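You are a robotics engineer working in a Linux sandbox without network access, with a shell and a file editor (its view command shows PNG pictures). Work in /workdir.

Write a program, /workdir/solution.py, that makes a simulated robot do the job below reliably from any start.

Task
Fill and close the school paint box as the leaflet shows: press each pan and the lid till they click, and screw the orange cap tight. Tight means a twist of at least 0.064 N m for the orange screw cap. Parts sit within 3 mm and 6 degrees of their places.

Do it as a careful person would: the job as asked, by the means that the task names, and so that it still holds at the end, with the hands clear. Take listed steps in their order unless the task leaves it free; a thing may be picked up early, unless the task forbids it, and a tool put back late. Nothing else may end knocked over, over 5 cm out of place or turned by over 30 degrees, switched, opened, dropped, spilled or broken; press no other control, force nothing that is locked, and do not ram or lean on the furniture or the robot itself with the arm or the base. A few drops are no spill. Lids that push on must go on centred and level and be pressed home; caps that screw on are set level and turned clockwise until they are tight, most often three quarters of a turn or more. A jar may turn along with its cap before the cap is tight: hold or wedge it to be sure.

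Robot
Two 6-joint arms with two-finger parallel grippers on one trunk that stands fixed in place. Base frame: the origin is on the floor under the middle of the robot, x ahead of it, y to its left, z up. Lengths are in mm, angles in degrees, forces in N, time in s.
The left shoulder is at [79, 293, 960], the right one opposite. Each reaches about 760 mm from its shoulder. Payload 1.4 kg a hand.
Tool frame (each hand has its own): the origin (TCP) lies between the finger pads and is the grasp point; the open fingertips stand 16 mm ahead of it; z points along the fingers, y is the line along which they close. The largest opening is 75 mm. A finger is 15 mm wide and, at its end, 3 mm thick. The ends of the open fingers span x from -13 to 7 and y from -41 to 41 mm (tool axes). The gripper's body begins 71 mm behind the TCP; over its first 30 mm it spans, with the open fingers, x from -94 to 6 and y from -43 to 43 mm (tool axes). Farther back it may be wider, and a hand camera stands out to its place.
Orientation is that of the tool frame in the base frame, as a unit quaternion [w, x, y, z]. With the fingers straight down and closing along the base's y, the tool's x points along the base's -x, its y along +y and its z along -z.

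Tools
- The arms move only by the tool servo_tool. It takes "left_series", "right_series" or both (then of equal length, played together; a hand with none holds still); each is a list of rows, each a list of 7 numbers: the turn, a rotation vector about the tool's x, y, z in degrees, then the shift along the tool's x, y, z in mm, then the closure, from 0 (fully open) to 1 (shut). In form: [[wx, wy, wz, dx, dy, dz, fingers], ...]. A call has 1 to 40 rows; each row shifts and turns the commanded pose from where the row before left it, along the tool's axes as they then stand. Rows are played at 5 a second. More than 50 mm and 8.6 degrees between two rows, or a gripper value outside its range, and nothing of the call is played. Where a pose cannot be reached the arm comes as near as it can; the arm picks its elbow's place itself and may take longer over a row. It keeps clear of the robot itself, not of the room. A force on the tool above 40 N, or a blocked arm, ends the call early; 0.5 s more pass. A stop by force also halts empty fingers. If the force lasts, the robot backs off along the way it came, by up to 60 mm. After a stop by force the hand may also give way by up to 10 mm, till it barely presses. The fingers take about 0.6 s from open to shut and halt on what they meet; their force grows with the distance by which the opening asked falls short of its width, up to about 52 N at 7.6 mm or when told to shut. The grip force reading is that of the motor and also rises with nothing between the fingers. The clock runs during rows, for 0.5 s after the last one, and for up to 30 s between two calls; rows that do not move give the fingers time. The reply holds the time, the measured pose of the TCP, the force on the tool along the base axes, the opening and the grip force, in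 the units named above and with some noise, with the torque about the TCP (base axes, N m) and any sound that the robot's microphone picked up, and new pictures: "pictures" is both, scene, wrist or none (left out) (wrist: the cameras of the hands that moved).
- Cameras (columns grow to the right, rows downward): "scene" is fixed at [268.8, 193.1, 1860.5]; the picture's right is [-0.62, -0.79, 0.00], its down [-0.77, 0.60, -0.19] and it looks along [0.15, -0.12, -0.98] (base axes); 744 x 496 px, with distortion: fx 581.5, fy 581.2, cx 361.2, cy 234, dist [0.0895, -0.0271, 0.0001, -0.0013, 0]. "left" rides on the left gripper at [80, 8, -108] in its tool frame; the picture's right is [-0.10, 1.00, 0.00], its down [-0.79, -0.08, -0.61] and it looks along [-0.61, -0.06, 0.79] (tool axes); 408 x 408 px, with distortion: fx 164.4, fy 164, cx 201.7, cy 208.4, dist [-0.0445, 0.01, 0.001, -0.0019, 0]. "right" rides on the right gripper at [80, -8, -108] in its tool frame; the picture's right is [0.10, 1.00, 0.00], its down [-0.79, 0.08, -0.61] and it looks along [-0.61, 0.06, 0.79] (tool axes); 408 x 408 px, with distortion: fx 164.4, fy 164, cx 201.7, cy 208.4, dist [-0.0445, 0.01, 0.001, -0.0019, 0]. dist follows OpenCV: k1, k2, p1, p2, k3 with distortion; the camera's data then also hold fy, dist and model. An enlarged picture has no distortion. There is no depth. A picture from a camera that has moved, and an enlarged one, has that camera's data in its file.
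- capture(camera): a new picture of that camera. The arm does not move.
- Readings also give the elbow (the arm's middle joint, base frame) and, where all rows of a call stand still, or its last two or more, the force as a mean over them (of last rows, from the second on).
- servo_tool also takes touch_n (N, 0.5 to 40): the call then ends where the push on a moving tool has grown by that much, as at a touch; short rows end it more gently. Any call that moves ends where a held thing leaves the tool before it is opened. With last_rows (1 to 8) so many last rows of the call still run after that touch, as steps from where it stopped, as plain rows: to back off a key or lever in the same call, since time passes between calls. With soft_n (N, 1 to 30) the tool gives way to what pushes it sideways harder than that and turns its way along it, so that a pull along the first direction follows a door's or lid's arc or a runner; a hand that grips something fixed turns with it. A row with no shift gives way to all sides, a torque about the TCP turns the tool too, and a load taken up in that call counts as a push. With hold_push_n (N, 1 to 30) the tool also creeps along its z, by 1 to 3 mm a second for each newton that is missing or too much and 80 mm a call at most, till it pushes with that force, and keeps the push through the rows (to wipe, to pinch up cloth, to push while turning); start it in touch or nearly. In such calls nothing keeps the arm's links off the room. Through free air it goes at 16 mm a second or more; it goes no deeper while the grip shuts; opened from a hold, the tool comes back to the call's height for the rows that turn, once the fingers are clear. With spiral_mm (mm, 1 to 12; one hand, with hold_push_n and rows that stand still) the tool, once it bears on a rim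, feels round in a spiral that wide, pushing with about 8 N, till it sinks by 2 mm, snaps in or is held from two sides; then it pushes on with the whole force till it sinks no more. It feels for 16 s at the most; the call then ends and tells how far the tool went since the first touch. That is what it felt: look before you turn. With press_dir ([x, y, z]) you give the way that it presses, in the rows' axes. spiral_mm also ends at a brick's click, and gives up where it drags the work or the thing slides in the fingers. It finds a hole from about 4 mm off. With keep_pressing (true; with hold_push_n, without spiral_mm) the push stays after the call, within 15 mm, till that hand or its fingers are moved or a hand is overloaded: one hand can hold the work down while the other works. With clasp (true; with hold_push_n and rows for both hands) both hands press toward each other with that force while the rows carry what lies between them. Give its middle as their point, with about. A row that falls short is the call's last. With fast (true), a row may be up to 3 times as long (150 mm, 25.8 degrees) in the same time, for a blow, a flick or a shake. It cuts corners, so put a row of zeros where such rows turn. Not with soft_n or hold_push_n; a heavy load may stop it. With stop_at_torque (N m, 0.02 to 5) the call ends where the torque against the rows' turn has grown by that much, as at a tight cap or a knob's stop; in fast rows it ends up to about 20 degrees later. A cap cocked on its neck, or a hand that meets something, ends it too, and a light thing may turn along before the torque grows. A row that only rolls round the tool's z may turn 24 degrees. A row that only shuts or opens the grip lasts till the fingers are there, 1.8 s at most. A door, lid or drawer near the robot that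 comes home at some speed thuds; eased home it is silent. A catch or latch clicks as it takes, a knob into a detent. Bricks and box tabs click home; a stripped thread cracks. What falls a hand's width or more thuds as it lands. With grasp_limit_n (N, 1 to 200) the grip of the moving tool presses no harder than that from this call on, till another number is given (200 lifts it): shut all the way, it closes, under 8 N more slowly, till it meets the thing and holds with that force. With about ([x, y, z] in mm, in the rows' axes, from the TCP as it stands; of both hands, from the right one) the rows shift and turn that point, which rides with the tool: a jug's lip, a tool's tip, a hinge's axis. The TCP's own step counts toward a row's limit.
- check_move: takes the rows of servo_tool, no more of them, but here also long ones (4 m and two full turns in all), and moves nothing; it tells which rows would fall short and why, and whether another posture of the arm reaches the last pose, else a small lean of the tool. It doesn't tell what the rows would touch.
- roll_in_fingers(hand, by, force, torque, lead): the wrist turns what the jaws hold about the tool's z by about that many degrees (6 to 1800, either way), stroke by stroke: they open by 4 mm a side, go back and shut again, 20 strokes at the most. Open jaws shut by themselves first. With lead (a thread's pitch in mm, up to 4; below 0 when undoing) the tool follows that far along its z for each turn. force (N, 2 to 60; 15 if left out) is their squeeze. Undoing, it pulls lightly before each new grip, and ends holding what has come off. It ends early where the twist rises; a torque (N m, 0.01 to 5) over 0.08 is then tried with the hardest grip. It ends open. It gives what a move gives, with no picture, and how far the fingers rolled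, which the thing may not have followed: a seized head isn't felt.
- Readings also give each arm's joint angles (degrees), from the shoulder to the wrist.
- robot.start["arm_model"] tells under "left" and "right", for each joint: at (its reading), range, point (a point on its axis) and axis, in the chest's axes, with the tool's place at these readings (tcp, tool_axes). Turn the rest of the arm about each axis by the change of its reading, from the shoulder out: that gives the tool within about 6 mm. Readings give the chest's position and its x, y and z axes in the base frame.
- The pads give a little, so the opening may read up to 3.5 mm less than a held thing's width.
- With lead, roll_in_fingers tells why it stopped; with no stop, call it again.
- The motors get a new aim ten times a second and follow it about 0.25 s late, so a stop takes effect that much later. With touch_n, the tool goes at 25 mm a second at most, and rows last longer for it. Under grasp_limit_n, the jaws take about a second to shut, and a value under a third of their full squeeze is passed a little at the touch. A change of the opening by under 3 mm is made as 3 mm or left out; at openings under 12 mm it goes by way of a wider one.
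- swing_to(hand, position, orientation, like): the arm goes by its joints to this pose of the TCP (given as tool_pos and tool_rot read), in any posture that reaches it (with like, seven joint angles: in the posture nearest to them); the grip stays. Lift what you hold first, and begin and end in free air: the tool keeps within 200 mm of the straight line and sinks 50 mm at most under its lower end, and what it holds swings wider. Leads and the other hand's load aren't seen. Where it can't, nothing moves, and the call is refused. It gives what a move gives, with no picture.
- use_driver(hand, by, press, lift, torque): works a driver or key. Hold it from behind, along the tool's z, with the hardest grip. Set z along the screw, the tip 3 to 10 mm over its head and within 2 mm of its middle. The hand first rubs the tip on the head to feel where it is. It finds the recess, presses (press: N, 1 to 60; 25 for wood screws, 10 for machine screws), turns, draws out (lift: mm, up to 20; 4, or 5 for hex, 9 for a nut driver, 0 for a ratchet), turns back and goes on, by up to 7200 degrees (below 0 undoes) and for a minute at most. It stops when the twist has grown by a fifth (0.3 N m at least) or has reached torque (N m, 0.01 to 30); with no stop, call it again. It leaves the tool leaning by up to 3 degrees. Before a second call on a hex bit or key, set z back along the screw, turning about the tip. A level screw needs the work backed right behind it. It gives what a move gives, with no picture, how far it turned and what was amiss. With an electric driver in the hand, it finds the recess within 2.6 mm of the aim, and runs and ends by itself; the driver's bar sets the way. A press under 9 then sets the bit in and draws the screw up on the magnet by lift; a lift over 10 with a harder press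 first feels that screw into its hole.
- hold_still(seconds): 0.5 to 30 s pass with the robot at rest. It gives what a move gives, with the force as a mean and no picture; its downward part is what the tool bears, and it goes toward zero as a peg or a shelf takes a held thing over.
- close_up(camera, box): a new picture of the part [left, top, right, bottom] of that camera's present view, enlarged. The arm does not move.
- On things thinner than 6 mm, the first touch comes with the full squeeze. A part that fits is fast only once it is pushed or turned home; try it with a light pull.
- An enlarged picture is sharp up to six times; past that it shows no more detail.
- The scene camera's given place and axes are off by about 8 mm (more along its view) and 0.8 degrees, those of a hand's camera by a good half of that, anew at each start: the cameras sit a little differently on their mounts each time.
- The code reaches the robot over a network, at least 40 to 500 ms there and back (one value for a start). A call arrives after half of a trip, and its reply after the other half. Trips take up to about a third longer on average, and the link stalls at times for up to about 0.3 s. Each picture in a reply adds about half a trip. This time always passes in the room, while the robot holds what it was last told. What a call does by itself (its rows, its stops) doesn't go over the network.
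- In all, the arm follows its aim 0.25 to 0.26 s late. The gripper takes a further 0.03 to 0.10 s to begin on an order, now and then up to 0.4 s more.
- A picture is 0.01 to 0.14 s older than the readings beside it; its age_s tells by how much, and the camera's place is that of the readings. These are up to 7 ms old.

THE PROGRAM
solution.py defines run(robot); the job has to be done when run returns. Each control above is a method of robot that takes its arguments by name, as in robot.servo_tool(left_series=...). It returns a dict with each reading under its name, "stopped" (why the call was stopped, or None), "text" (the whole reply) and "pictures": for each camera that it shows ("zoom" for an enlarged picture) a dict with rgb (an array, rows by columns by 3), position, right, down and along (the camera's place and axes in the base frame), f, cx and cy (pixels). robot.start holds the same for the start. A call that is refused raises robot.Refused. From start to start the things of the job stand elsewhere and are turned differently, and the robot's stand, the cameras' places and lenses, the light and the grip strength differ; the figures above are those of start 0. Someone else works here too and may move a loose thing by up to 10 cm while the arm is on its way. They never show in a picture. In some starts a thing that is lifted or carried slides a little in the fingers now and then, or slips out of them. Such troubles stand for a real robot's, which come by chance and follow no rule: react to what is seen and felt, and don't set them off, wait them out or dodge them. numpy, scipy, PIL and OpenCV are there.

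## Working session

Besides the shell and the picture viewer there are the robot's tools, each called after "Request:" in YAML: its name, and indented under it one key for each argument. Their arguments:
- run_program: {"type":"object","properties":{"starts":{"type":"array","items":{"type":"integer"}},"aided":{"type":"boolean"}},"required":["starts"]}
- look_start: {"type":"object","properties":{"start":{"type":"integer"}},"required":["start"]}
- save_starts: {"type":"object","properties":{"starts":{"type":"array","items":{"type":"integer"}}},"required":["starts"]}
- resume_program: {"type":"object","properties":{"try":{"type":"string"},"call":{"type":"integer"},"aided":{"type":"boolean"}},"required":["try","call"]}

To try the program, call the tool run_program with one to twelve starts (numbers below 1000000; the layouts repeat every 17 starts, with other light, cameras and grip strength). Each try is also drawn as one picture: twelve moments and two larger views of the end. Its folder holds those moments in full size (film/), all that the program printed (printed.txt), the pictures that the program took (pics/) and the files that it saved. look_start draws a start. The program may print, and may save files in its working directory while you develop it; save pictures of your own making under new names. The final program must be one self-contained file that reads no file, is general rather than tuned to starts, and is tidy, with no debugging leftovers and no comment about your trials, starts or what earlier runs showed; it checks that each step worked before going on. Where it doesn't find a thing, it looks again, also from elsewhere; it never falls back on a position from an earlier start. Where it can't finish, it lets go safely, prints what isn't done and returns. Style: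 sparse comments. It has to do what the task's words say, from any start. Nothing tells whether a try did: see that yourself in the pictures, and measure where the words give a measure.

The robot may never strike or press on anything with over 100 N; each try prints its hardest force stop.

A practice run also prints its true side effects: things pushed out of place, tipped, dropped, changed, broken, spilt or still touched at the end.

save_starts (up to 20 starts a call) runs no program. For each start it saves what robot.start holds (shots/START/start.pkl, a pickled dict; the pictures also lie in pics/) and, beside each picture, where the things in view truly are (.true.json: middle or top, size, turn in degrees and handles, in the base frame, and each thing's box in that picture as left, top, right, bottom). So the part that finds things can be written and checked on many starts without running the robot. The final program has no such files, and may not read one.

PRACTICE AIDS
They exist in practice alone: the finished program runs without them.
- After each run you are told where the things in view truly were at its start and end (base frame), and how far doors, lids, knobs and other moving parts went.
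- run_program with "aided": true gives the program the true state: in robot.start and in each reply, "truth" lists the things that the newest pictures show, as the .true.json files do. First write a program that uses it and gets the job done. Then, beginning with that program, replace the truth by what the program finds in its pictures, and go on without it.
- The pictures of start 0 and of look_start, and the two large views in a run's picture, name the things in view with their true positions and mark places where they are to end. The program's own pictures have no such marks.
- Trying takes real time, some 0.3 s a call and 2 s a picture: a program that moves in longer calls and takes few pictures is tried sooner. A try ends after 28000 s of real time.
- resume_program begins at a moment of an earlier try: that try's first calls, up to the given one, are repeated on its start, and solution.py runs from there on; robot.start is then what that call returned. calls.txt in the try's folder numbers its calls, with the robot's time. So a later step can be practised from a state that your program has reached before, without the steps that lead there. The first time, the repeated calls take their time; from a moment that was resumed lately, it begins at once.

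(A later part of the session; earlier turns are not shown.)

Request:
run_program:
  starts: [51,52,54,55,58,61,62,63,64,65,66,67]
  aided: true

```text
start 51: the program did not end by itself; ended at 1253 s after 949 calls; force stops 0; side effects: none; picture: runs/027_start51/film.png
truly, at the start (base frame, mm): paint brush middle [501.0, 370.0, 764.0], turned -90.0 degrees; yellow dabber middle [498.0, 531.0, 753.0], turned 6.0 degrees; green eraser middle [430.0, 461.0, 759.0], turned 41.0 degrees; square water well middle [433.0, 316.0, 764.0], turned 68.0 degrees; white paint pan middle [392.0, -104.0, 747.0], turned 85.0 degrees; yellow paint pan middle [427.0, -224.0, 759.0], turned -144.0 degrees; orange paint pan middle [610.0, -287.0, 759.0], turned 130.0 degrees; red paint pan middle [669.0, -146.0, 759.0], turned -32.0 degrees; pink paint pan middle [513.0, -235.0, 759.0], turned -23.0 degrees; purple paint pan middle [559.0, -308.0, 759.0], turned 111.0 degrees; blue paint pan middle [392.0, -311.0, 747.0], turned -42.0 degrees; teal paint pan middle [678.0, -258.0, 759.0], turned 148.0 degrees; green paint pan middle [524.0, -110.0, 759.0], turned 35.0 degrees; brown paint pan middle [608.0, -107.0, 759.0], turned 25.0 degrees; grey paint pan middle [393.0, -156.0, 751.0], turned 162.0 degrees; black paint pan middle [575.0, -202.0, 759.0], turned 94.0 degrees
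truly, at the end (base frame, mm): paint brush middle [501.0, 370.0, 764.0], turned -90.0 degrees; yellow dabber middle [498.0, 531.0, 753.0], turned 6.0 degrees; green eraser middle [430.0, 461.0, 759.0], turned 41.0 degrees; square water well middle [433.0, 316.0, 764.0], turned 68.0 degrees; white paint pan middle [617.0, 186.0, 764.0], turned 90.0 degrees; yellow paint pan middle [617.0, 158.0, 764.0], turned -90.0 degrees; orange paint pan middle [617.0, 130.0, 764.0], turned 90.0 degrees; red paint pan middle [617.0, 102.0, 764.0], turned -90.0 degrees; pink paint pan middle [617.0, 74.0, 764.0], turned 90.0 degrees; purple paint pan middle [617.0, 46.0, 764.0], turned 90.0 degrees; blue paint pan middle [561.0, 186.0, 764.0], turned -90.0 degrees; teal paint pan middle [561.0, 158.0, 764.0], turned -90.0 degrees; green paint pan middle [561.0, 130.0, 764.0], turned 91.0 degrees; brown paint pan middle [561.0, 102.0, 764.0], turned 90.0 degrees; grey paint pan middle [561.0, 74.0, 764.0], turned -90.0 degrees; black paint pan middle [561.0, 46.0, 764.0], turned 91.0 degrees

start 52: the program ran to its end; ended at 1585 s after 1186 calls; force stops 0; side effects: none; picture: runs/027_start52/film.png
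truly, at the start (base frame, mm): paint brush middle [451.0, 420.0, 764.0], turned -90.0 degrees; yellow dabber middle [399.0, 570.0, 755.0], turned -172.0 degrees; green eraser middle [375.0, 137.0, 759.0], turned -165.0 degrees; square water well middle [390.0, 407.0, 764.0], turned -165.0 degrees; white paint pan middle [491.0, -272.0, 759.0], turned 150.0 degrees; yellow paint pan middle [435.0, -44.0, 759.0], turned 104.0 degrees; orange paint pan middle [595.0, -109.0, 759.0], turned -90.0 degrees; red paint pan middle [581.0, -269.0, 759.0], turned -2.0 degrees; pink paint pan middle [627.0, -270.0, 759.0], turned -171.0 degrees; purple paint pan middle [347.0, -155.0, 747.0], turned -12.0 degrees; blue paint pan middle [443.0, -126.0, 759.0], turned -170.0 degrees; teal paint pan middle [497.0, -68.0, 759.0], turned -66.0 degrees; green paint pan middle [347.0, -257.0, 751.0], turned 151.0 degrees; brown paint pan middle [550.0, -57.0, 759.0], turned 127.0 degrees; grey paint pan middle [540.0, -178.0, 759.0], turned 114.0 degrees; black paint pan middle [341.0, -81.0, 747.0], turned -149.0 degrees
truly, at the end (base frame, mm): paint brush middle [451.0, 420.0, 764.0], turned -90.0 degrees; yellow dabber middle [399.0, 570.0, 755.0], turned -173.0 degrees; green eraser middle [375.0, 137.0, 759.0], turned -165.0 degrees; square water well middle [390.0, 407.0, 764.0], turned -165.0 degrees; white paint pan middle [569.0, 236.0, 764.0], turned -90.0 degrees; yellow paint pan middle [569.0, 208.0, 764.0], turned 91.0 degrees; orange paint pan middle [569.0, 180.0, 764.0], turned 90.0 degrees; red paint pan middle [569.0, 152.0, 764.0], turned -90.0 degrees; pink paint pan middle [569.0, 124.0, 764.0], turned -90.0 degrees; purple paint pan middle [569.0,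 96.0, 764.0], turned 90.0 degrees; blue paint pan middle [513.0, 236.0, 764.0], turned -90.0 degrees; teal paint pan middle [513.0, 208.0, 764.0], turned -89.0 degrees; green paint pan middle [417.0, 23.0, 759.0], turned 45.0 degrees; brown paint pan middle [550.0, -57.0, 759.0], turned 127.0 degrees; grey paint pan middle [540.0, -178.0, 759.0], turned 114.0 degrees; black paint pan middle [513.0, 180.0, 763.0], turned -90.0 degrees
Stopped: the green pan does not go in. Not done: green pan, brown pan, grey pan, black pan, water well, cap, brush, eraser, dabber, lid
[613] SETBACK pink pan the part is not where it was take transfer fit_in
[722]  poke purple pan
[836]  poke teal pan
[932]  poke green pan
[953] SETBACK green pan the part does not click fit_in carry_out run
[1016]  poke green pan
[1037] SETBACK green pan the part does not click fit_in carry_out run
[1095]  poke green pan
done 8 cpu 118 clicks 8

start 54: the program ran to its end; ended at 2940 s after 1636 calls; force stops 0; side effects: none; picture: runs/027_start54/film.png
truly, at the start (base frame, mm): paint brush middle [501.0, 270.0, 764.0], turned -90.0 degrees; yellow dabber middle [402.0, 292.0, 754.0], turned 103.0 degrees; green eraser middle [483.0, 423.0, 754.0], turned 96.0 degrees; square water well middle [696.0, 47.0, 764.0], turned -44.0 degrees; white paint pan middle [582.0, -188.0, 759.0], turned -104.0 degrees; yellow paint pan middle [559.0, -279.0, 759.0], turned -170.0 degrees; orange paint pan middle [643.0, -386.0, 759.0], turned -88.0 degrees; red paint pan middle [429.0, -197.0, 759.0], turned 27.0 degrees; pink paint pan middle [399.0, -323.0, 747.0], turned -151.0 degrees; purple paint pan middle [630.0, -214.0, 759.0], turned -34.0 degrees; blue paint pan middle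 [630.0, -285.0, 759.0], turned 158.0 degrees; teal paint pan middle [681.0, -312.0, 759.0], turned -117.0 degrees; green paint pan middle [476.0, -227.0, 759.0], turned -96.0 degrees; brown paint pan middle [519.0, -266.0, 759.0], turned 7.0 degrees; grey paint pan middle [423.0, -376.0, 759.0], turned -166.0 degrees; black paint pan middle [525.0, -189.0, 759.0], turned -91.0 degrees
truly, at the end (base frame, mm): paint brush middle [525.0, 18.0, 768.0], turned -90.0 degrees; yellow dabber middle [569.0, -96.0, 765.0], turned 90.0 degrees; green eraser middle [525.0, -97.0, 763.0], turned 90.0 degrees; square water well middle [657.0, -148.0, 767.0], turned -53.0 degrees; white paint pan middle [619.0, 87.0, 764.0], turned -90.0 degrees; yellow paint pan middle [619.0, 59.0, 764.0], turned -91.0 degrees; orange paint pan middle [619.0, 31.0, 764.0], turned -91.0 degrees; red paint pan middle [619.0, 3.0, 764.0], turned 90.0 degrees; pink paint pan middle [619.0, -25.0, 764.0], turned -89.0 degrees; purple paint pan middle [619.0, -53.0, 764.0], turned -89.0 degrees; blue paint pan middle [563.0, 87.0, 764.0], turned -90.0 degrees; teal paint pan middle [563.0, 59.0, 764.0], turned -89.0 degrees; green paint pan middle [563.0, 31.0, 764.0], turned -90.0 degrees; brown paint pan middle [563.0, 3.0, 764.0], turned 91.0 degrees; grey paint pan middle [563.0, -25.0, 764.0], turned -90.0 degrees; black paint pan middle [563.0, -53.0, 764.0], turned -90.0 degrees
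[378]   !! left ['follow', 'press', 'insert'] ['heard: snap', 'stops so far: 1', 'stopped in row 3 (left hand): the arm was blocked (hand on something outside); the commanded pose is now the m']
[486]   !! left ['follow', 'press', 'insert'] ['heard: snap', 'stops so far: 1']
[502] SETBACK orange pan the part is not where it was take transfer fit_in
[730]  inserted orange pan False [ -47.6 -354.2   -6.1    0.     0.5    3.4]
[812]   !! left ['follow', 'press', 'insert'] ['heard: snap', 'stops so far: 1']
[872]   !! right ['follow', 'press', 'insert'] ['stops so far: 2', 'stopped in row 4 (right hand): the arm was blocked; the commanded pose is now the measured one']
[879]  poke red pan
[895]   !! right ['follow', 'press', 'poke'] ['heard: snap', 'stops so far: 3', 'stopped in row 4 (right hand): the arm was blocked (hand on something outside); the commanded pose is now the ']
done 18 cpu 195 clicks 13

start 55: the program did not end by itself; ended at 1384 s after 958 calls; force stops 0; side effects: none; picture: runs/027_start55/film.png
truly, at the start (base frame, mm): paint brush middle [401.0, 270.0, 764.0], turned -90.0 degrees; yellow dabber middle [397.0, 429.0, 753.0], turned 159.0 degrees; green eraser middle [463.0, 205.0, 759.0], turned 124.0 degrees; square water well middle [259.0, 213.0, 752.0], turned 169.0 degrees; white paint pan middle [331.0, -279.0, 759.0], turned -14.0 degrees; yellow paint pan middle [377.0, -282.0, 759.0], turned 40.0 degrees; orange paint pan middle [487.0, -336.0, 759.0], turned 138.0 degrees; red paint pan middle [511.0, -268.0, 759.0], turned 135.0 degrees; pink paint pan middle [288.0, -410.0, 747.0], turned 122.0 degrees; purple paint pan middle [366.0, -189.0, 759.0], turned -70.0 degrees; blue paint pan middle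 [489.0, -203.0, 759.0], turned 13.0 degrees; teal paint pan middle [468.0, -423.0, 759.0], turned 149.0 degrees; green paint pan middle [312.0, -363.0, 756.0], turned 101.0 degrees; brown paint pan middle [561.0, -424.0, 759.0], turned 75.0 degrees; grey paint pan middle [421.0, -202.0, 759.0], turned 12.0 degrees; black paint pan middle [303.0, -192.0, 747.0], turned 162.0 degrees
truly, at the end (base frame, mm): paint brush middle [423.0, 18.0, 768.0], turned -90.0 degrees; yellow dabber middle [397.0, 429.0, 753.0], turned 159.0 degrees; green eraser middle [427.0, -98.0, 763.0], turned 90.0 degrees; square water well middle [516.0, -98.0, 768.0], turned 2.0 degrees; white paint pan middle [519.0, 86.0, 764.0], turned 90.0 degrees; yellow paint pan middle [519.0, 58.0, 764.0], turned 90.0 degrees; orange paint pan middle [519.0, 30.0, 764.0], turned 90.0 degrees; red paint pan middle [519.0, 2.0, 764.0], turned 90.0 degrees; pink paint pan middle [519.0, -26.0, 764.0], turned 90.0 degrees; purple paint pan middle [519.0, -54.0, 764.0], turned 90.0 degrees; blue paint pan middle [463.0, 85.0, 764.0], turned 90.0 degrees; teal paint pan middle [463.0, 57.0, 764.0], turned -90.0 degrees; green paint pan middle [463.0, 29.0, 764.0], turned 91.0 degrees; brown paint pan middle [463.0, 1.0, 764.0], turned 90.0 degrees; grey paint pan middle [463.0, -27.0, 764.0], turned 90.0 degrees; black paint pan middle [463.0, -55.0, 764.0], turned -90.0 degrees

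start 58: the program ran to its end; ended at 1493 s after 945 calls; force stops 0; side effects: none; picture: runs/027_start58/film.png
truly, at the start (base frame, mm): paint brush middle [450.0, 370.0, 764.0], turned -90.0 degrees; yellow dabber middle [532.0, 274.0, 761.0], turned -117.0 degrees; green eraser middle [391.0, 500.0, 759.0], turned -128.0 degrees; square water well middle [350.0, 266.0, 758.0], turned -166.0 degrees; white paint pan middle [397.0, -348.0, 751.0], turned 41.0 degrees; yellow paint pan middle [462.0, -272.0, 759.0], turned 178.0 degrees; orange paint pan middle [388.0, -120.0, 759.0], turned 100.0 degrees; red paint pan middle [546.0, -108.0, 759.0], turned 151.0 degrees; pink paint pan middle [483.0, -214.0, 759.0], turned -147.0 degrees; purple paint pan middle [594.0, -209.0, 759.0], turned -84.0 degrees; blue paint pan middle [466.0, -125.0, 759.0], turned -108.0 degrees; teal paint pan middle [564.0, -255.0, 759.0], turned -122.0 degrees; green paint pan middle [542.0, -200.0, 759.0], turned 62.0 degrees; brown paint pan middle [510.0, -308.0, 759.0], turned 109.0 degrees; grey paint pan middle [374.0, -210.0, 759.0], turned 47.0 degrees; black paint pan middle [340.0, -264.0, 747.0], turned 33.0 degrees
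truly, at the end (base frame, mm): paint brush middle [451.0, 370.0, 764.0], turned -90.0 degrees; yellow dabber middle [532.0, 274.0, 761.0], turned -117.0 degrees; green eraser middle [391.0, 500.0, 759.0], turned -128.0 degrees; square water well middle [565.0, 3.0, 768.0], turned 180.0 degrees; white paint pan middle [568.0, 187.0, 764.0], turned -90.0 degrees; yellow paint pan middle [568.0, 159.0, 764.0], turned 90.0 degrees; orange paint pan middle [568.0, 131.0, 764.0], turned 90.0 degrees; red paint pan middle [568.0, 103.0, 764.0], turned 90.0 degrees; pink paint pan middle [568.0, 75.0, 764.0], turned -90.0 degrees; purple paint pan middle [568.0, 47.0, 764.0], turned -89.0 degrees; blue paint pan middle [512.0, 187.0, 764.0], turned -90.0 degrees; teal paint pan middle [512.0, 159.0, 764.0], turned 90.0 degrees; green paint pan middle [512.0, 131.0, 764.0], turned 90.0 degrees; brown paint pan middle [512.0, 103.0, 764.0], turned -90.0 degrees; grey paint pan middle [512.0, 75.0, 764.0], turned 90.0 degrees; black paint pan middle [512.0, 47.0, 764.0], turned 91.0 degrees
Stopped: no hand can take the cap to its place. Not done: cap, brush, eraser, dabber, lid
[752]   !! right ['follow', 'press', 'insert'] ['stops so far: 1', 'stopped in row 4 (right hand): the arm was blocked (hand on something outside); the commanded pose is now the ']
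[758]  poke pink pan
[782]   !! left ['follow', 'press', 'poke'] ['heard: snap', 'stops so far: 1']
[838]   !! right ['follow', 'press', 'insert'] ['heard: snap', 'stops so far: 1']
[902]  poke blue pan
[918]   !! left ['follow', 'press', 'poke'] ['heard: snap', 'stops so far: 1']
[1044]   !! left ['follow', 'press', 'insert'] ['heard: snap', 'stops so far: 1']
[1162]   !! left ['follow', 'press', 'insert'] ['heard: snap', 'stops so far: 1']
done 13 cpu 99 clicks 12

start 61: the program ran to its end; ended at 2367 s after 1550 calls; force stops 0; side effects: none; picture: runs/027_start61/film.png
truly, at the start (base frame, mm): paint brush middle [451.0, 420.0, 764.0], turned -90.0 degrees; yellow dabber middle [362.0, 543.0, 758.0], turned 168.0 degrees; green eraser middle [365.0, 409.0, 758.0], turned 151.0 degrees; square water well middle [388.0, 119.0, 764.0], turned -129.0 degrees; white paint pan middle [498.0, -270.0, 759.0], turned 94.0 degrees; yellow paint pan middle [559.0, -135.0, 759.0], turned -111.0 degrees; orange paint pan middle [631.0, -55.0, 759.0], turned 60.0 degrees; red paint pan middle [347.0, -156.0, 747.0], turned 95.0 degrees; pink paint pan middle [590.0, -260.0, 759.0], turned 93.0 degrees; purple paint pan middle [602.0, -177.0, 759.0], turned 91.0 degrees; blue paint pan middle [348.0, -35.0, 747.0], turned -131.0 degrees; teal paint pan middle [556.0, -190.0, 759.0], turned 17.0 degrees; green paint pan middle [458.0, -39.0, 759.0], turned -41.0 degrees; brown paint pan middle [528.0, -60.0, 759.0], turned 54.0 degrees; grey paint pan middle [477.0, -196.0, 759.0], turned 57.0 degrees; black paint pan middle [371.0, -218.0, 759.0], turned 151.0 degrees
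truly, at the end (base frame, mm): paint brush middle [473.0, 168.0, 768.0], turned -90.0 degrees; yellow dabber middle [518.0, 52.0, 765.0], turned -90.0 degrees; green eraser middle [475.0, 52.0, 763.0], turned 89.0 degrees; square water well middle [615.0, 8.0, 772.0], turned 59.0 degrees; white paint pan middle [568.0, 236.0, 764.0], turned 90.0 degrees; yellow paint pan middle [568.0, 208.0, 764.0], turned -90.0 degrees; orange paint pan middle [568.0, 180.0, 764.0], turned -90.0 degrees; red paint pan middle [568.0, 152.0, 765.0], turned 90.0 degrees; pink paint pan middle [568.0, 124.0, 764.0], turned 90.0 degrees; purple paint pan middle [568.0, 96.0, 764.0], turned -90.0 degrees; blue paint pan middle [512.0, 236.0, 764.0], turned -91.0 degrees; teal paint pan middle [512.0, 208.0, 764.0], turned 90.0 degrees; green paint pan middle [512.0, 180.0, 764.0], turned -90.0 degrees; brown paint pan middle [512.0, 152.0, 764.0], turned 90.0 degrees; grey paint pan middle [512.0, 124.0, 764.0], turned 90.0 degrees; black paint pan middle [512.0, 96.0, 764.0], turned 90.0 degrees
[573]  inserted yellow pan False [-147.4 -167.    -3.1   -0.2    0.2  135.1]
[806]   !! left ['grip', 'let_go', 'release'] ['heard: pop']
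[2008]  inserted lid False [ 59.8 393.   -9.8  -3.4   2.7  -5.2]
[2054]  inserted lid False [ 56.6 395.7  -9.   -4.    2.2  -4.7]
[2100]  inserted lid False [ 57.1 400.4 -10.3  -2.9   2.8  -2.6]
[2149]  inserted lid False [ 56.5 402.1 -10.2  -3.    2.8  -2.2]
[2188]  inserted lid False [ 55.6 403.3 -10.6  -3.    2.8  -1.9]
[2236]  inserted lid False [ 54.3 403.5 -10.3  -3.    2.7  -1.2]
done 18 cpu 144 clicks 13

start 62: the program ran to its end; ended at 820 s after 611 calls; force stops 0; side effects: none; picture: runs/027_start62/film.png
truly, at the start (base frame, mm): paint brush middle [500.0, 370.0, 764.0], turned -90.0 degrees; yellow dabber middle [411.0, 444.0, 758.0], turned -16.0 degrees; green eraser middle [426.0, 326.0, 759.0], turned -139.0 degrees; square water well middle [471.0, 257.0, 764.0], turned -72.0 degrees; white paint pan middle [669.0, -365.0, 747.0], turned -91.0 degrees; yellow paint pan middle [508.0, -217.0, 759.0], turned -42.0 degrees; orange paint pan middle [508.0, -292.0, 759.0], turned 4.0 degrees; red paint pan middle [410.0, -154.0, 754.0], turned 90.0 degrees; pink paint pan middle [652.0, -228.0, 759.0], turned 76.0 degrees; purple paint pan middle [506.0, -122.0, 759.0], turned 2.0 degrees; blue paint pan middle [557.0, -102.0, 759.0], turned 92.0 degrees; teal paint pan middle [398.0, -307.0, 751.0], turned 135.0 degrees; green paint pan middle [394.0, -103.0, 747.0], turned -97.0 degrees; brown paint pan middle [602.0, -140.0, 759.0], turned -177.0 degrees; grey paint pan middle [586.0, -240.0, 759.0], turned 62.0 degrees; black paint pan middle [427.0, -232.0, 759.0], turned 135.0 degrees
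truly, at the end (base frame, mm): paint brush middle [501.0, 370.0, 764.0], turned -90.0 degrees; yellow dabber middle [411.0, 444.0, 758.0], turned -15.0 degrees; green eraser middle [426.0, 326.0, 759.0], turned -139.0 degrees; square water well middle [471.0, 257.0, 764.0], turned -72.0 degrees; white paint pan middle [619.0, 187.0, 764.0], turned 90.0 degrees; yellow paint pan middle [619.0, 159.0, 764.0], turned 90.0 degrees; orange paint pan middle [619.0, 131.0, 764.0], turned 90.0 degrees; red paint pan middle [619.0, 103.0, 764.0], turned -90.0 degrees; pink paint pan middle [619.0, 75.0, 764.0], turned 90.0 degrees; purple paint pan middle [618.0, 47.0, 765.0], turned 90.0 degrees; blue paint pan middle [557.0, -102.0, 759.0], turned 92.0 degrees; teal paint pan middle [398.0, -307.0, 751.0], turned 135.0 degrees; green paint pan middle [394.0, -103.0, 747.0], turned -97.0 degrees; brown paint pan middle [602.0, -140.0, 759.0], turned -177.0 degrees; grey paint pan middle [586.0, -240.0, 759.0], turned 62.0 degrees; black paint pan middle [427.0, -232.0, 759.0], turned 135.0 degrees
Stopped: no hand can take the pan to its place. Not done: purple pan, blue pan, teal pan, green pan, brown pan, grey pan, black pan, water well, cap, brush, eraser, dabber, lid
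[499]   !! left ['follow', 'press', 'insert'] ['stops so far: 1', 'stopped in row 3 (left hand): the arm was blocked (hand on something outside); the commanded pose is now the m']
[504]  poke orange pan
[516]   !! left ['follow', 'press', 'poke'] ['heard: snap', 'stops so far: 1']
[625]   !! left ['follow', 'press', 'insert'] ['heard: snap', 'stops so far: 2', 'stopped in row 3 (left hand): the arm was blocked (hand on something outside); the commanded pose is now the m']
[706]   !! left ['follow', 'press', 'insert'] ['heard: snap', 'stops so far: 3', 'stopped in row 3 (left hand): the arm was blocked (hand on something outside); the commanded pose is now the m']
[784]   !! left ['follow', 'press', 'insert'] ['stops so far: 4', 'stopped in row 4 (left hand): the arm was blocked; the commanded pose is now the measured one']
[790]  poke purple pan
[800]   !! left ['follow', 'press', 'poke'] ['stops so far: 5', 'stopped in row 4 (left hand): the arm was blocked (hand on something outside); the commanded pose is now the m']
done 5 cpu 46 clicks 5

start 63: the program did not end by itself; ended at 1020 s after 764 calls; force stops 0; side effects: none; picture: runs/027_start63/film.png
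truly, at the start (base frame, mm): paint brush middle [500.0, 370.0, 764.0], turned -90.0 degrees; yellow dabber middle [483.0, 525.0, 755.0], turned 109.0 degrees; green eraser middle [449.0, 440.0, 759.0], turned 68.0 degrees; square water well middle [353.0, 21.0, 757.0], turned -25.0 degrees; white paint pan middle [651.0, -183.0, 759.0], turned 86.0 degrees; yellow paint pan middle [387.0, -288.0, 747.0], turned -123.0 degrees; orange paint pan middle [458.0, -85.0, 759.0], turned 105.0 degrees; red paint pan middle [390.0, -91.0, 747.0], turned 0.0 degrees; pink paint pan middle [498.0, -230.0, 759.0], turned -38.0 degrees; purple paint pan middle [557.0, -180.0, 759.0], turned -153.0 degrees; blue paint pan middle [533.0, -115.0, 759.0], turned 4.0 degrees; teal paint pan middle [594.0, -293.0, 759.0], turned -26.0 degrees; green paint pan middle [431.0, -226.0, 759.0], turned 180.0 degrees; brown paint pan middle [622.0, -114.0, 759.0], turned -123.0 degrees; grey paint pan middle [482.0, -171.0, 759.0], turned 29.0 degrees; black paint pan middle [664.0, -282.0, 759.0], turned -31.0 degrees
truly, at the end (base frame, mm): paint brush middle [501.0, 370.0, 764.0], turned -90.0 degrees; yellow dabber middle [483.0, 525.0, 755.0], turned 108.0 degrees; green eraser middle [449.0, 440.0, 759.0], turned 68.0 degrees; square water well middle [353.0, 21.0, 757.0], turned -25.0 degrees; yellow paint pan middle [617.0, 159.0, 764.0], turned 90.0 degrees; orange paint pan middle [617.0, 131.0, 764.0], turned 90.0 degrees; red paint pan middle [618.0, 103.0, 764.0], turned 90.0 degrees; pink paint pan middle [618.0, 75.0, 764.0], turned -90.0 degrees; purple paint pan middle [618.0, 47.0, 764.0], turned -90.0 degrees; blue paint pan middle [561.0, 187.0, 764.0], turned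 90.0 degrees; teal paint pan middle [561.0, 159.0, 764.0], turned 90.0 degrees; green paint pan middle [561.0, 131.0, 764.0], turned -90.0 degrees; brown paint pan middle [562.0, 103.0, 764.0], turned 90.0 degrees; grey paint pan middle [482.0, -171.0, 759.0], turned 29.0 degrees; black paint pan middle [664.0, -282.0, 759.0], turned -31.0 degrees; orange screw cap middle [430.0, 363.0, 757.0], turned 137.0 degrees

start 64: the program ran to its end; ended at 2282 s after 1508 calls; force stops 0; side effects: none; picture: runs/027_start64/film.png
truly, at the start (base frame, mm): paint brush middle [451.0, 220.0, 764.0], turned -90.0 degrees; yellow dabber middle [372.0, 340.0, 761.0], turned 51.0 degrees; green eraser middle [378.0, 155.0, 759.0], turned 143.0 degrees; square water well middle [641.0, 42.0, 764.0], turned -110.0 degrees; white paint pan middle [384.0, -327.0, 759.0], turned -155.0 degrees; yellow paint pan middle [342.0, -251.0, 747.0], turned -60.0 degrees; orange paint pan middle [598.0, -277.0, 759.0], turned -150.0 degrees; red paint pan middle [501.0, -456.0, 759.0], turned -155.0 degrees; pink paint pan middle [589.0, -486.0, 755.0], turned 12.0 degrees; purple paint pan middle [350.0, -452.0, 747.0], turned -87.0 degrees; blue paint pan middle [545.0, -377.0, 759.0], turned 18.0 degrees; teal paint pan middle [597.0, -342.0, 759.0], turned -130.0 degrees; green paint pan middle [584.0, -433.0, 759.0], turned -55.0 degrees; brown paint pan middle [451.0, -238.0, 759.0], turned -137.0 degrees; grey paint pan middle [379.0, -382.0, 759.0], turned 179.0 degrees; black paint pan middle [484.0, -371.0, 759.0], turned -172.0 degrees
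truly, at the end (base frame, mm): paint brush middle [474.0, -33.0, 770.0], turned -90.0 degrees; yellow dabber middle [518.0, -149.0, 768.0], turned 90.0 degrees; green eraser middle [475.0, -148.0, 767.0], turned 90.0 degrees; square water well middle [630.0, -103.0, 769.0], turned -10.0 degrees; white paint pan middle [569.0, 35.0, 764.0], turned -90.0 degrees; yellow paint pan middle [569.0, 7.0, 764.0], turned -90.0 degrees; orange paint pan middle [569.0, -21.0, 765.0], turned -90.0 degrees; red paint pan middle [569.0, -49.0, 765.0], turned -91.0 degrees; pink paint pan middle [569.0, -77.0, 766.0], turned 90.0 degrees; purple paint pan middle [569.0, -105.0, 766.0], turned -90.0 degrees; blue paint pan middle [513.0, 35.0, 764.0], turned 90.0 degrees; teal paint pan middle [513.0, 7.0, 764.0], turned -90.0 degrees; green paint pan middle [513.0, -21.0, 765.0], turned -90.0 degrees; brown paint pan middle [513.0, -49.0, 765.0], turned -90.0 degrees; grey paint pan middle [513.0, -77.0, 766.0], turned 90.0 degrees; black paint pan middle [513.0, -105.0, 766.0], turned -90.0 degrees
Stopped: the lid does not go in. Not done: lid
[310]   !! right ['follow', 'press', 'insert'] ['stops so far: 1', 'stopped in row 4 (right hand): the arm was blocked; the commanded pose is now the measured one']
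[316]  poke white pan
[339]   !! left ['follow', 'press', 'poke'] ['heard: snap', 'stops so far: 1']
[376]   !! right ['follow', 'press', 'insert'] ['heard: snap', 'stops so far: 1']
[419]   !! right ['follow', 'press', 'insert'] ['stops so far: 2', 'stopped in row 3 (right hand): the arm was blocked; the commanded pose is now the measured one']
[425]  poke orange pan
[448]   !! left ['follow', 'press', 'poke'] ['heard: snap', 'stops so far: 2']
[496]  poke red pan
done 17 cpu 150 clicks 12

start 65: the program ran to its end; ended at 3823 s after 2388 calls; force stops 0; side effects: none; picture: runs/027_start65/film.png
truly, at the start (base frame, mm): paint brush middle [501.0, 320.0, 764.0], turned -90.0 degrees; yellow dabber middle [442.0, 462.0, 758.0], turned -90.0 degrees; green eraser middle [442.0, 295.0, 759.0], turned -106.0 degrees; square water well middle [373.0, 383.0, 752.0], turned 103.0 degrees; white paint pan middle [671.0, -247.0, 759.0], turned -131.0 degrees; yellow paint pan middle [401.0, -217.0, 751.0], turned 169.0 degrees; orange paint pan middle [396.0, -275.0, 751.0], turned -139.0 degrees; red paint pan middle [628.0, -373.0, 759.0], turned 90.0 degrees; pink paint pan middle [537.0, -281.0, 759.0], turned 58.0 degrees; purple paint pan middle [389.0, -343.0, 747.0], turned 70.0 degrees; blue paint pan middle [619.0, -270.0, 759.0], turned 34.0 degrees; teal paint pan middle [649.0, -194.0, 759.0], turned -152.0 degrees; green paint pan middle [542.0, -139.0, 759.0], turned 92.0 degrees; brown paint pan middle [579.0, -387.0, 754.0], turned 161.0 degrees; grey paint pan middle [593.0, -156.0, 759.0], turned -170.0 degrees; black paint pan middle [462.0, -255.0, 759.0], turned -118.0 degrees
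truly, at the end (base frame, mm): paint brush middle [524.0, 70.0, 768.0], turned -90.0 degrees; yellow dabber middle [568.0, -47.0, 765.0], turned 90.0 degrees; green eraser middle [526.0, -48.0, 763.0], turned -90.0 degrees; square water well middle [617.0, -51.0, 776.0], turned -123.0 degrees; white paint pan middle [618.0, 136.0, 764.0], turned -90.0 degrees; yellow paint pan middle [618.0, 108.0, 764.0], turned 90.0 degrees; orange paint pan middle [619.0, 80.0, 764.0], turned 90.0 degrees; red paint pan middle [619.0, 52.0, 764.0], turned 90.0 degrees; pink paint pan middle [619.0, 24.0, 764.0], turned 91.0 degrees; purple paint pan middle [619.0, -4.0, 764.0], turned 91.0 degrees; blue paint pan middle [562.0, 136.0, 764.0], turned -89.0 degrees; teal paint pan middle [562.0, 108.0, 764.0], turned -90.0 degrees; green paint pan middle [563.0, 80.0, 764.0], turned 90.0 degrees; brown paint pan middle [563.0, 52.0, 764.0], turned -90.0 degrees; grey paint pan middle [563.0, 24.0, 764.0], turned -90.0 degrees; black paint pan middle [563.0, -4.0, 764.0], turned -90.0 degrees
Stopped: the lid does not go in. Not done: lid
[334] SETBACK white pan the part is not where it was take transfer fit_in
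[366] SETBACK white pan the part is not where it was take transfer fit_in
[620]   !! left ['follow', 'press', 'insert'] ['stops so far: 1', 'stopped in row 3 (left hand): the arm was blocked (hand on something outside); the commanded pose is now the m']
[626]  poke yellow pan
[637]   !! left ['follow', 'press', 'poke'] ['heard: snap', 'stops so far: 1']
[738]   !! left ['follow', 'press', 'insert'] ['heard: snap', 'stops so far: 1']
[830]   !! left ['follow', 'press', 'insert'] ['heard: snap', 'stops so far: 1']
[879]   !! right ['follow', 'press', 'insert'] ['stops so far: 2', 'stopped in row 4 (right hand): the arm was blocked (hand on something outside); the commanded pose is now the ']
done 17 cpu 227 clicks 12

start 66: the program ran to its end; ended at 1750 s after 1188 calls; force stops 0; side effects: none; picture: runs/027_start66/film.png
truly, at the start (base frame, mm): paint brush middle [351.0, 270.0, 764.0], turned -90.0 degrees; yellow dabber middle [292.0, 376.0, 761.0], turned -177.0 degrees; green eraser middle [273.0, 166.0, 759.0], turned 13.0 degrees; square water well middle [272.0, 107.0, 764.0], turned 38.0 degrees; white paint pan middle [260.0, -408.0, 755.0], turned 72.0 degrees; yellow paint pan middle [363.0, -329.0, 759.0], turned -36.0 degrees; orange paint pan middle [521.0, -237.0, 759.0], turned 8.0 degrees; red paint pan middle [362.0, -273.0, 759.0], turned 171.0 degrees; pink paint pan middle [491.0, -424.0, 759.0], turned -113.0 degrees; purple paint pan middle [344.0, -396.0, 759.0], turned -18.0 degrees; blue paint pan middle [474.0, -252.0, 759.0], turned 79.0 degrees; teal paint pan middle [530.0, -319.0, 759.0], turned 28.0 degrees; green paint pan middle [278.0, -274.0, 759.0], turned 97.0 degrees; brown paint pan middle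 [454.0, -187.0, 759.0], turned 53.0 degrees; grey paint pan middle [455.0, -369.0, 759.0], turned -30.0 degrees; black paint pan middle [254.0, -349.0, 747.0], turned -11.0 degrees
truly, at the end (base frame, mm): paint brush middle [374.0, 17.0, 768.0], turned -90.0 degrees; yellow dabber middle [417.0, -98.0, 765.0], turned 90.0 degrees; green eraser middle [376.0, -98.0, 763.0], turned 90.0 degrees; square water well middle [477.0, -90.0, 780.0], turned -90.0 degrees; white paint pan middle [469.0, 86.0, 764.0], turned -90.0 degrees; yellow paint pan middle [469.0, 58.0, 764.0], turned 89.0 degrees; orange paint pan middle [469.0, 30.0, 764.0], turned 90.0 degrees; red paint pan middle [469.0, 2.0, 764.0], turned -90.0 degrees; pink paint pan middle [469.0, -26.0, 764.0], turned -90.0 degrees; purple paint pan middle [469.0, -54.0, 764.0], turned 90.0 degrees; blue paint pan middle [413.0, 86.0, 764.0], turned 90.0 degrees; teal paint pan middle [413.0, 58.0, 764.0], turned 90.0 degrees; green paint pan middle [413.0, 30.0, 764.0], turned 90.0 degrees; brown paint pan middle [413.0, 2.0, 764.0], turned 90.0 degrees; grey paint pan middle [413.0, -26.0, 764.0], turned 90.0 degrees; black paint pan middle [413.0, -54.0, 764.0], turned 90.0 degrees
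[677]  poke teal pan
[1074] SETBACK cap the cap is not on its neck fit_in carry_out run
[1384] SETBACK dabber the part may not be in its place transfer fit_in carry_out
[1517]  inserted lid False [ 43.  253.6  -7.7   0.1   0.5   0.7]
[1557]  inserted lid False [ 45.1 257.8  -7.7   0.    0.2   1.3]
[1598]  inserted lid False [ 44.3 260.5  -7.5   0.3   0.4   1.3]
[1645]  inserted lid False [ 45.4 266.3  -7.   -0.    0.4   1.5]
done 18 cpu 129 clicks 13

start 67: the program ran to its end; ended at 1501 s after 1156 calls; force stops 0; side effects: none; picture: runs/027_start67/film.png
truly, at the start (base frame, mm): paint brush middle [400.0, 370.0, 764.0], turned -90.0 degrees; yellow dabber middle [304.0, 462.0, 756.0], turned 26.0 degrees; green eraser middle [350.0, 523.0, 754.0], turned 110.0 degrees; square water well middle [361.0, 328.0, 764.0], turned 13.0 degrees; white paint pan middle [423.0, -240.0, 759.0], turned -155.0 degrees; yellow paint pan middle [578.0, -270.0, 759.0], turned 11.0 degrees; orange paint pan middle [465.0, -89.0, 759.0], turned -38.0 degrees; red paint pan middle [338.0, -86.0, 759.0], turned -59.0 degrees; pink paint pan middle [477.0, -237.0, 759.0], turned -26.0 degrees; purple paint pan middle [401.0, -100.0, 759.0], turned 129.0 degrees; blue paint pan middle [294.0, -299.0, 747.0], turned 43.0 degrees; teal paint pan middle [530.0, -298.0, 759.0], turned 86.0 degrees; green paint pan middle [577.0, -331.0, 757.0], turned 158.0 degrees; brown paint pan middle [515.0, -108.0, 759.0], turned -145.0 degrees; grey paint pan middle [381.0, -318.0, 759.0], turned -69.0 degrees; black paint pan middle [323.0, -246.0, 759.0], turned -31.0 degrees
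truly, at the end (base frame, mm): paint brush middle [424.0, 117.0, 768.0], turned -90.0 degrees; yellow dabber middle [468.0, 2.0, 765.0], turned -91.0 degrees; green eraser middle [426.0, 1.0, 763.0], turned -90.0 degrees; square water well middle [516.0, 2.0, 768.0], turned 92.0 degrees; white paint pan middle [519.0, 186.0, 764.0], turned 90.0 degrees; yellow paint pan middle [519.0, 158.0, 764.0], turned -90.0 degrees; orange paint pan middle [519.0, 130.0, 764.0], turned -90.0 degrees; red paint pan middle [519.0, 102.0, 764.0], turned -90.0 degrees; pink paint pan middle [519.0, 74.0, 764.0], turned -90.0 degrees; purple paint pan middle [519.0, 46.0, 764.0], turned 90.0 degrees; blue paint pan middle [463.0, 186.0, 764.0], turned 90.0 degrees; teal paint pan middle [463.0, 158.0, 764.0], turned 90.0 degrees; green paint pan middle [463.0, 130.0, 764.0], turned -90.0 degrees; brown paint pan middle [463.0, 102.0, 764.0], turned -90.0 degrees; grey paint pan middle [463.0, 74.0, 764.0], turned 90.0 degrees; black paint pan middle [463.0, 46.0, 764.0], turned 90.0 degrees
[875]  poke brown pan
[1129] SETBACK cap the cap is not on its neck fit_in carry_out run
[1359]   !! left ['follow', 'slide', 'take'] ["left hand out of reach, approached as far as the arm can: row 1 (row 1: the arm would meet the robot's body; s"]
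[1359] SETBACK dabber out of reach follow slide take
done 18 cpu 116 clicks 13
```

```bash
cd /workdir && ls runs/027_start51 && for s in 51 55 63; do echo "--- $s"; tail -5 runs/027_start$s/trace.txt | cut -c1-220; tail -3 runs/027_start$s/calls.txt | cut -c1-200; cat runs/027_start$s/printed.txt | tail -5; done; ls -la --time-style=full-iso runs/027_start*/trace.txt
```

```text
calls.txt
film
film.png
parts.pkl
pics
printed.txt
solution.py
trace.txt
--- 51
[1247|332] **   !! right ['follow', 'press', 'insert'] ['heard: snap', 'stops so far: 3']
[1247|332]   pressed clicks 1 [-3.  -1.8 12. ] [-6. -2. -4.]
[1247|332]   let_go 25.5 [-3.  -1.8 12. ] [-6. -2. -4.] at [-22.3 -44.9  21.7] yaw 1 w 20.8
[1253|332]  inserted black pan True [0. 0. 0. 0. 0. 0.]
[1253|332] ===== water well cpu 66
947 1250.3 s servo_tool
948 1251.4 s servo_tool
949 1252.7 s servo_tool
--- 55
[1374|348]   let_go 28.0 [0.3 0.1 1.8] [2. 6. 4.] at [-50.  -82.4  29.4] yaw -90 w 16.8
[1383|349]    box l True 0.95 192 [ 0.  -0.1  0.6 -0.  -0.  -0. ]
[1383|350]    seat eraser 1 0.98 26 [ 0.9 -0.2  0.9 -0.3  0.1  0.2]
[1383|350]  inserted eraser True [0. 0. 0. 0. 0. 0.]
[1383|350] ===== dabber cpu 102
956 1382.9 s servo_tool
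957 1383.3 s close_up
958 1384.0 s close_up
--- 63
[1014|270] **   !! left ['follow', 'press', 'insert'] ['heard: snap', 'stops so far: 2']
[1014|270]   pressed clicks 10 [ 1.1  0.4 17.3] [0. 6. 4.]
[1014|270]   let_go 42.0 [ 1.1  0.4 17.3] [0. 6. 4.] at [-14.9  17.9  26.9] yaw 90 w 31.0
[1020|270]  inserted brown pan True [0. 0. 0. 0. 0. 0.]
[1020|270] ===== grey pan cpu 52
762 1017.7 s servo_tool
763 1018.7 s servo_tool
764 1019.9 s servo_tool
-rw-r--r-- 1 agent agent  38638 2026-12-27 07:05:59.003543382 +0000 runs/027_start51/trace.txt
-rw-r--r-- 1 agent agent  46405 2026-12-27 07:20:16.207579537 +0000 runs/027_start52/trace.txt
-rw-r--r-- 1 agent agent  85748 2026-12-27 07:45:42.711643923 +0000 runs/027_start54/trace.txt
-rw-r--r-- 1 agent agent  38668 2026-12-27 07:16:00.303568744 +0000 runs/027_start55/trace.txt
-rw-r--r-- 1 agent agent  42573 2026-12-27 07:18:06.435574064 +0000 runs/027_start58/trace.txt
-rw-r--r-- 1 agent agent  70419 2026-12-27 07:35:52.147619014 +0000 runs/027_start61/trace.txt
-rw-r--r-- 1 agent agent  23048 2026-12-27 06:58:24.127524196 +0000 runs/027_start62/trace.txt
-rw-r--r-- 1 agent agent  29837 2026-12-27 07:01:39.727532446 +0000 runs/027_start63/trace.txt
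-rw-r--r-- 1 agent agent  65335 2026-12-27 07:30:42.603605958 +0000 runs/027_start64/trace.txt
-rw-r--r-- 1 agent agent 112664 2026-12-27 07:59:52.047679746 +0000 runs/027_start65/trace.txt
-rw-r--r-- 1 agent agent  56532 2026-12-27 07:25:03.003591634 +0000 runs/027_start66/trace.txt
-rw-r--r-- 1 agent agent  47956 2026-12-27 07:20:18.831579648 +0000 runs/027_start67/trace.txt
```

```bash
cd /workdir && for s in 52 54 58 61 62 64 65 66 67 51 55 63; do echo "--- $s"; grep '\*\*' runs/027_start$s/trace.txt | grep -v "heard: snap" | grep -v "'stops so far: [0-9]*'\]" | cut -c1-150 | sed 's/stops so far: [0-9]*//' | head -24; done
```

```text
--- 52
[613|161] ** SETBACK pink pan the part is not where it was take transfer fit_in
[722|198] **  poke purple pan
[836|231] **  poke teal pan
[932|255] **  poke green pan
[953|256] ** SETBACK green pan the part does not click fit_in carry_out run
[1016|279] **  poke green pan
[1037|280] ** SETBACK green pan the part does not click fit_in carry_out run
[1095|302] **  poke green pan
[1119|303] ** SETBACK green pan the part does not click fit_in carry_out run
[1175|326] **  poke green pan
[1199|327] ** SETBACK green pan the part does not click fit_in carry_out run
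[1267|349] **  poke green pan
[1293|350] ** SETBACK green pan the part does not click fit_in carry_out run
[1373|374] **  poke green pan
[1398|375] ** SETBACK green pan the part does not click fit_in carry_out run
[1479|399] **  poke green pan
[1506|400] ** SETBACK green pan the part does not click fit_in carry_out run
--- 54
[502|111] ** SETBACK orange pan the part is not where it was take transfer fit_in
[730|192] **  inserted orange pan False [ -47.6 -354.2   -6.1    0.     0.5    3.4]
[872|225] **   !! right ['follow', 'press', 'insert'] ['', 'stopped in row 4 (right hand): the arm was blocked; the commanded pose is n
[879|225] **  poke red pan
[1212|299] **   !! right ['follow', 'press', 'insert'] ['', 'stopped in row 3 (right hand): the arm was blocked; the commanded pose is 
[1218|299] **  poke teal pan
[1321|317] **   !! right ['follow', 'press', 'insert'] ['', 'stopped in row 3 (right hand): the arm was blocked (hand on something outs
[1329|317] **  poke green pan
[1422|334] **   !! right ['follow', 'press', 'insert'] ['', 'stopped in row 3 (right hand): the arm was blocked (hand on something outs
[1430|334] **  poke brown pan
[1859|414] **   !! right ['tighten', 'fit_in', 'carry_out'] ['', 'stopped in row 9 (right hand): the torque grew by the amount asked; t
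[1902|418] **   !! right ['tighten', 'fit_in', 'carry_out'] ['', 'stopped in row 6 (right hand): the torque grew by the amount asked; t
[1971|424] **   !! right ['tighten', 'fit_in', 'carry_out'] ['', 'stopped in row 3 (right hand): the torque grew by the amount asked; t
[1990|426] **   !! right ['tighten', 'fit_in', 'carry_out'] ['', 'stopped in row 3 (right hand): the torque grew by the amount asked; t
[2347|499] **  inserted lid False [ 55.3 300.3  -6.8  -0.1   0.4 -10.6]
[2452|525] **   !! left ['follow', 'dip', 'line_up'] ['', 'stopped in row 10 (left hand): the arm was blocked; the commanded pose is n
[2452|525] ** SETBACK lid stopped in row 10 (left hand): the arm was blocked; the comm follow dip line_up
[2510|542] **   !! left ['follow', 'dip', 'line_up'] ['', 'stopped in row 10 (left hand): the arm was blocked; the commanded pose is n
[2510|542] ** SETBACK lid stopped in row 10 (left hand): the arm was blocked; the comm follow dip line_up
[2568|559] **   !! left ['follow', 'dip', 'line_up'] ['', 'stopped in row 10 (left hand): the arm was blocked; the commanded pose is n
[2568|559] ** SETBACK lid stopped in row 10 (left hand): the arm was blocked; the comm follow dip line_up
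[2631|578] **   !! left ['follow', 'dip', 'line_up'] ['', 'stopped in row 10 (left hand): the arm was blocked; the commanded pose is n
[2631|578] ** SETBACK lid stopped in row 10 (left hand): the arm was blocked; the comm follow dip line_up
[2690|595] **   !! left ['follow', 'dip', 'line_up'] ['', 'stopped in row 10 (left hand): the arm was blocked; the commanded pose is n
--- 58
[752|213] **   !! right ['follow', 'press', 'insert'] ['', 'stopped in row 4 (right hand): the arm was blocked (hand on something outsi
[758|213] **  poke pink pan
[902|244] **  poke blue pan
--- 61
[573|177] **  inserted yellow pan False [-147.4 -167.    -3.1   -0.2    0.2  135.1]
[806|238] **   !! left ['grip', 'let_go', 'release'] ['heard: pop']
[2008|522] **  inserted lid False [ 59.8 393.   -9.8  -3.4   2.7  -5.2]
[2054|531] **  inserted lid False [ 56.6 395.7  -9.   -4.    2.2  -4.7]
[2100|540] **  inserted lid False [ 57.1 400.4 -10.3  -2.9   2.8  -2.6]
[2149|549] **  inserted lid False [ 56.5 402.1 -10.2  -3.    2.8  -2.2]
[2188|557] **  inserted lid False [ 55.6 403.3 -10.6  -3.    2.8  -1.9]
[2236|566] **  inserted lid False [ 54.3 403.5 -10.3  -3.    2.7  -1.2]
[2274|574] **  inserted lid False [ 53.6 404.1 -10.5  -3.    2.8  -0.7]
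--- 62
[499|132] **   !! left ['follow', 'press', 'insert'] ['', 'stopped in row 3 (left hand): the arm was blocked (hand on something outside
[504|132] **  poke orange pan
[784|203] **   !! left ['follow', 'press', 'insert'] ['', 'stopped in row 4 (left hand): the arm was blocked; the commanded pose is now
[790|203] **  poke purple pan
[800|204] **   !! left ['follow', 'press', 'poke'] ['', 'stopped in row 4 (left hand): the arm was blocked (hand on something outside);
[802|204] ** SETBACK purple pan the part does not click fit_in carry_out run
--- 64
[310|82] **   !! right ['follow', 'press', 'insert'] ['', 'stopped in row 4 (right hand): the arm was blocked; the commanded pose is no
[316|82] **  poke white pan
[419|104] **   !! right ['follow', 'press', 'insert'] ['', 'stopped in row 3 (right hand): the arm was blocked; the commanded pose is n
[425|104] **  poke orange pan
[496|115] **  poke red pan
[522|119] ** SETBACK pink pan the part is not where it was take transfer fit_in
[1284|313] **   !! right ['tighten', 'fit_in', 'carry_out'] ['', 'stopped in row 15 (right hand): the torque grew by the amount asked; 
[1304|315] **   !! right ['tighten', 'fit_in', 'carry_out'] ['', 'stopped in row 3 (right hand): the torque grew by the amount asked; t
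[1342|324] **  inserted brush False [-21.8 252.2  -3.7  -0.2   0.   -0.1]
[1645|399] **  inserted lid False [ 41.9 284.5  -8.3   0.1   0.4   0.1]
[1694|408] **  inserted lid False [ 38.8 282.3  -7.8   0.1   0.3   0. ]
[1733|416] **  inserted lid False [ 33.6 279.6  -8.1   0.1   0.3   0. ]
[1780|425] **  inserted lid False [ 29.3 276.4  -7.7   0.1   0.5  -0.2]
[1820|434] **  inserted lid False [ 25.  275.1  -7.9   0.1   0.5  -0.4]
[1864|443] **  inserted lid False [ 20.4 272.7  -7.9   0.1   0.6  -0.6]
[1904|452] **  inserted lid False [ 17.  271.8  -8.    0.1   0.5  -0.7]
[1950|461] **  inserted lid False [ 13.  270.   -7.8   0.    0.5  -0.7]
[1989|470] **  inserted lid False [ 12.6 268.5  -8.   -0.    0.6  -0.6]
[2027|478] **  inserted lid False [ 10.  267.9  -2.1   0.1   4.9  -1. ]
[2074|487] **  inserted lid False [  4.7 267.   -1.3   0.1   5.3  -1.2]
[2111|495] **  inserted lid False [  0.9 264.   -3.9   0.1   3.5  -1.6]
[2145|503] **  inserted lid False [ -6.2 260.9  -2.    0.2   5.2  -2.3]
[2182|511] **  inserted lid False [-11.3 259.1  -1.8   0.2   5.3  -2.7]
[2224|520] **  inserted lid False [-17.5 259.1  -7.9  -0.    0.4  -3.1]
--- 65
[334|80] ** SETBACK white pan the part is not where it was take transfer fit_in
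[366|85] ** SETBACK white pan the part is not where it was take transfer fit_in
[620|139] **   !! left ['follow', 'press', 'insert'] ['', 'stopped in row 3 (left hand): the arm was blocked (hand on something outside
[626|139] **  poke yellow pan
[879|195] **   !! right ['follow', 'press', 'insert'] ['', 'stopped in row 4 (right hand): the arm was blocked (hand on something outsi
[885|195] **  poke pink pan
[1832|388] **   !! right ['tighten', 'fit_in', 'carry_out'] ['', 'stopped in row 9 (right hand): the torque grew by the amount asked; t
[1838|390] ** SETBACK cap the cap is not on its neck fit_in carry_out run
[2090|482] **  inserted cap False [-41.2  -1.5   1.9  -0.5 -10.  -18.4]
[2317|560] **  inserted cap False [-123.6  -62.5   -6.6   -0.7    0.7   32.2]
[2334|563] ** SETBACK cap the part is not where it was take transfer fit_in
[2544|639] **  inserted cap False [-150.8   54.4   -6.2   -0.2    0.6  -44.8]
[2636|660] **   !! right ['tighten', 'fit_in', 'carry_out'] ['', 'stopped in row 2 (right hand): the torque grew by the amount asked; t
[2654|662] **   !! right ['tighten', 'fit_in', 'carry_out'] ['', 'stopped in row 7 (right hand): the torque grew by the amount asked; t
[2700|672] **  inserted brush False [-21.4 252.1  -3.6  -0.1   0.   -0.1]
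[2814|698] **  inserted eraser False [-81.  342.1  -5.1  -0.1   0.7 -16.4]
[3153|783] **  inserted lid False [ 42.5 282.5  -8.9  -0.    1.    0.2]
[3203|793] **  inserted lid False [ 38.8 282.9  -8.4  -0.1   0.7   0.7]
[3245|802] **  inserted lid False [ 36.2 285.5  -8.6  -0.1   0.5   1.3]
[3287|811] **  inserted lid False [ 32.8 284.8  -8.6  -0.2   0.9   1.5]
[3332|821] **  inserted lid False [ 32.3 284.9  -8.9  -0.1   0.7   2.1]
[3379|831] **  inserted lid False [ 30.  284.3  -8.5   0.    0.7   2.3]
[3422|841] **  inserted lid False [ 28.4 285.3  -9.    0.    0.6   3. ]
[3470|851] **  inserted lid False [ 27.6 285.6  -8.6  -0.    0.4   3.4]
--- 66
[677|197] **  poke teal pan
[1074|309] ** SETBACK cap the cap is not on its neck fit_in carry_out run
[1384|385] ** SETBACK dabber the part may not be in its place transfer fit_in carry_out
[1517|425] **  inserted lid False [ 43.  253.6  -7.7   0.1   0.5   0.7]
[1557|434] **  inserted lid False [ 45.1 257.8  -7.7   0.    0.2   1.3]
[1598|444] **  inserted lid False [ 44.3 260.5  -7.5   0.3   0.4   1.3]
[1645|454] **  inserted lid False [ 45.4 266.3  -7.   -0.    0.4   1.5]
--- 67
[875|261] **  poke brown pan
[1129|336] ** SETBACK cap the cap is not on its neck fit_in carry_out run
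[1359|386] **   !! left ['follow', 'slide', 'take'] ["left hand out of reach, approached as far as the arm can: row 1 (row 1: the arm would meet the r
[1359|386] ** SETBACK dabber out of reach follow slide take
--- 51
[411|122] **   !! left ['follow', 'press', 'insert'] ['', 'stopped in row 3 (left hand): the arm was blocked (hand on something outside
[416|122] **  poke orange pan
[749|202] **   !! left ['follow', 'press', 'insert'] ['', 'stopped in row 3 (left hand): the arm was blocked (hand on something outside
[754|202] **  poke purple pan
--- 55
[1007|262] ** SETBACK water well the part is not where it was take transfer fit_in
--- 63
[300|81] ** SETBACK white pan the part is not where it was take transfer fit_in
```

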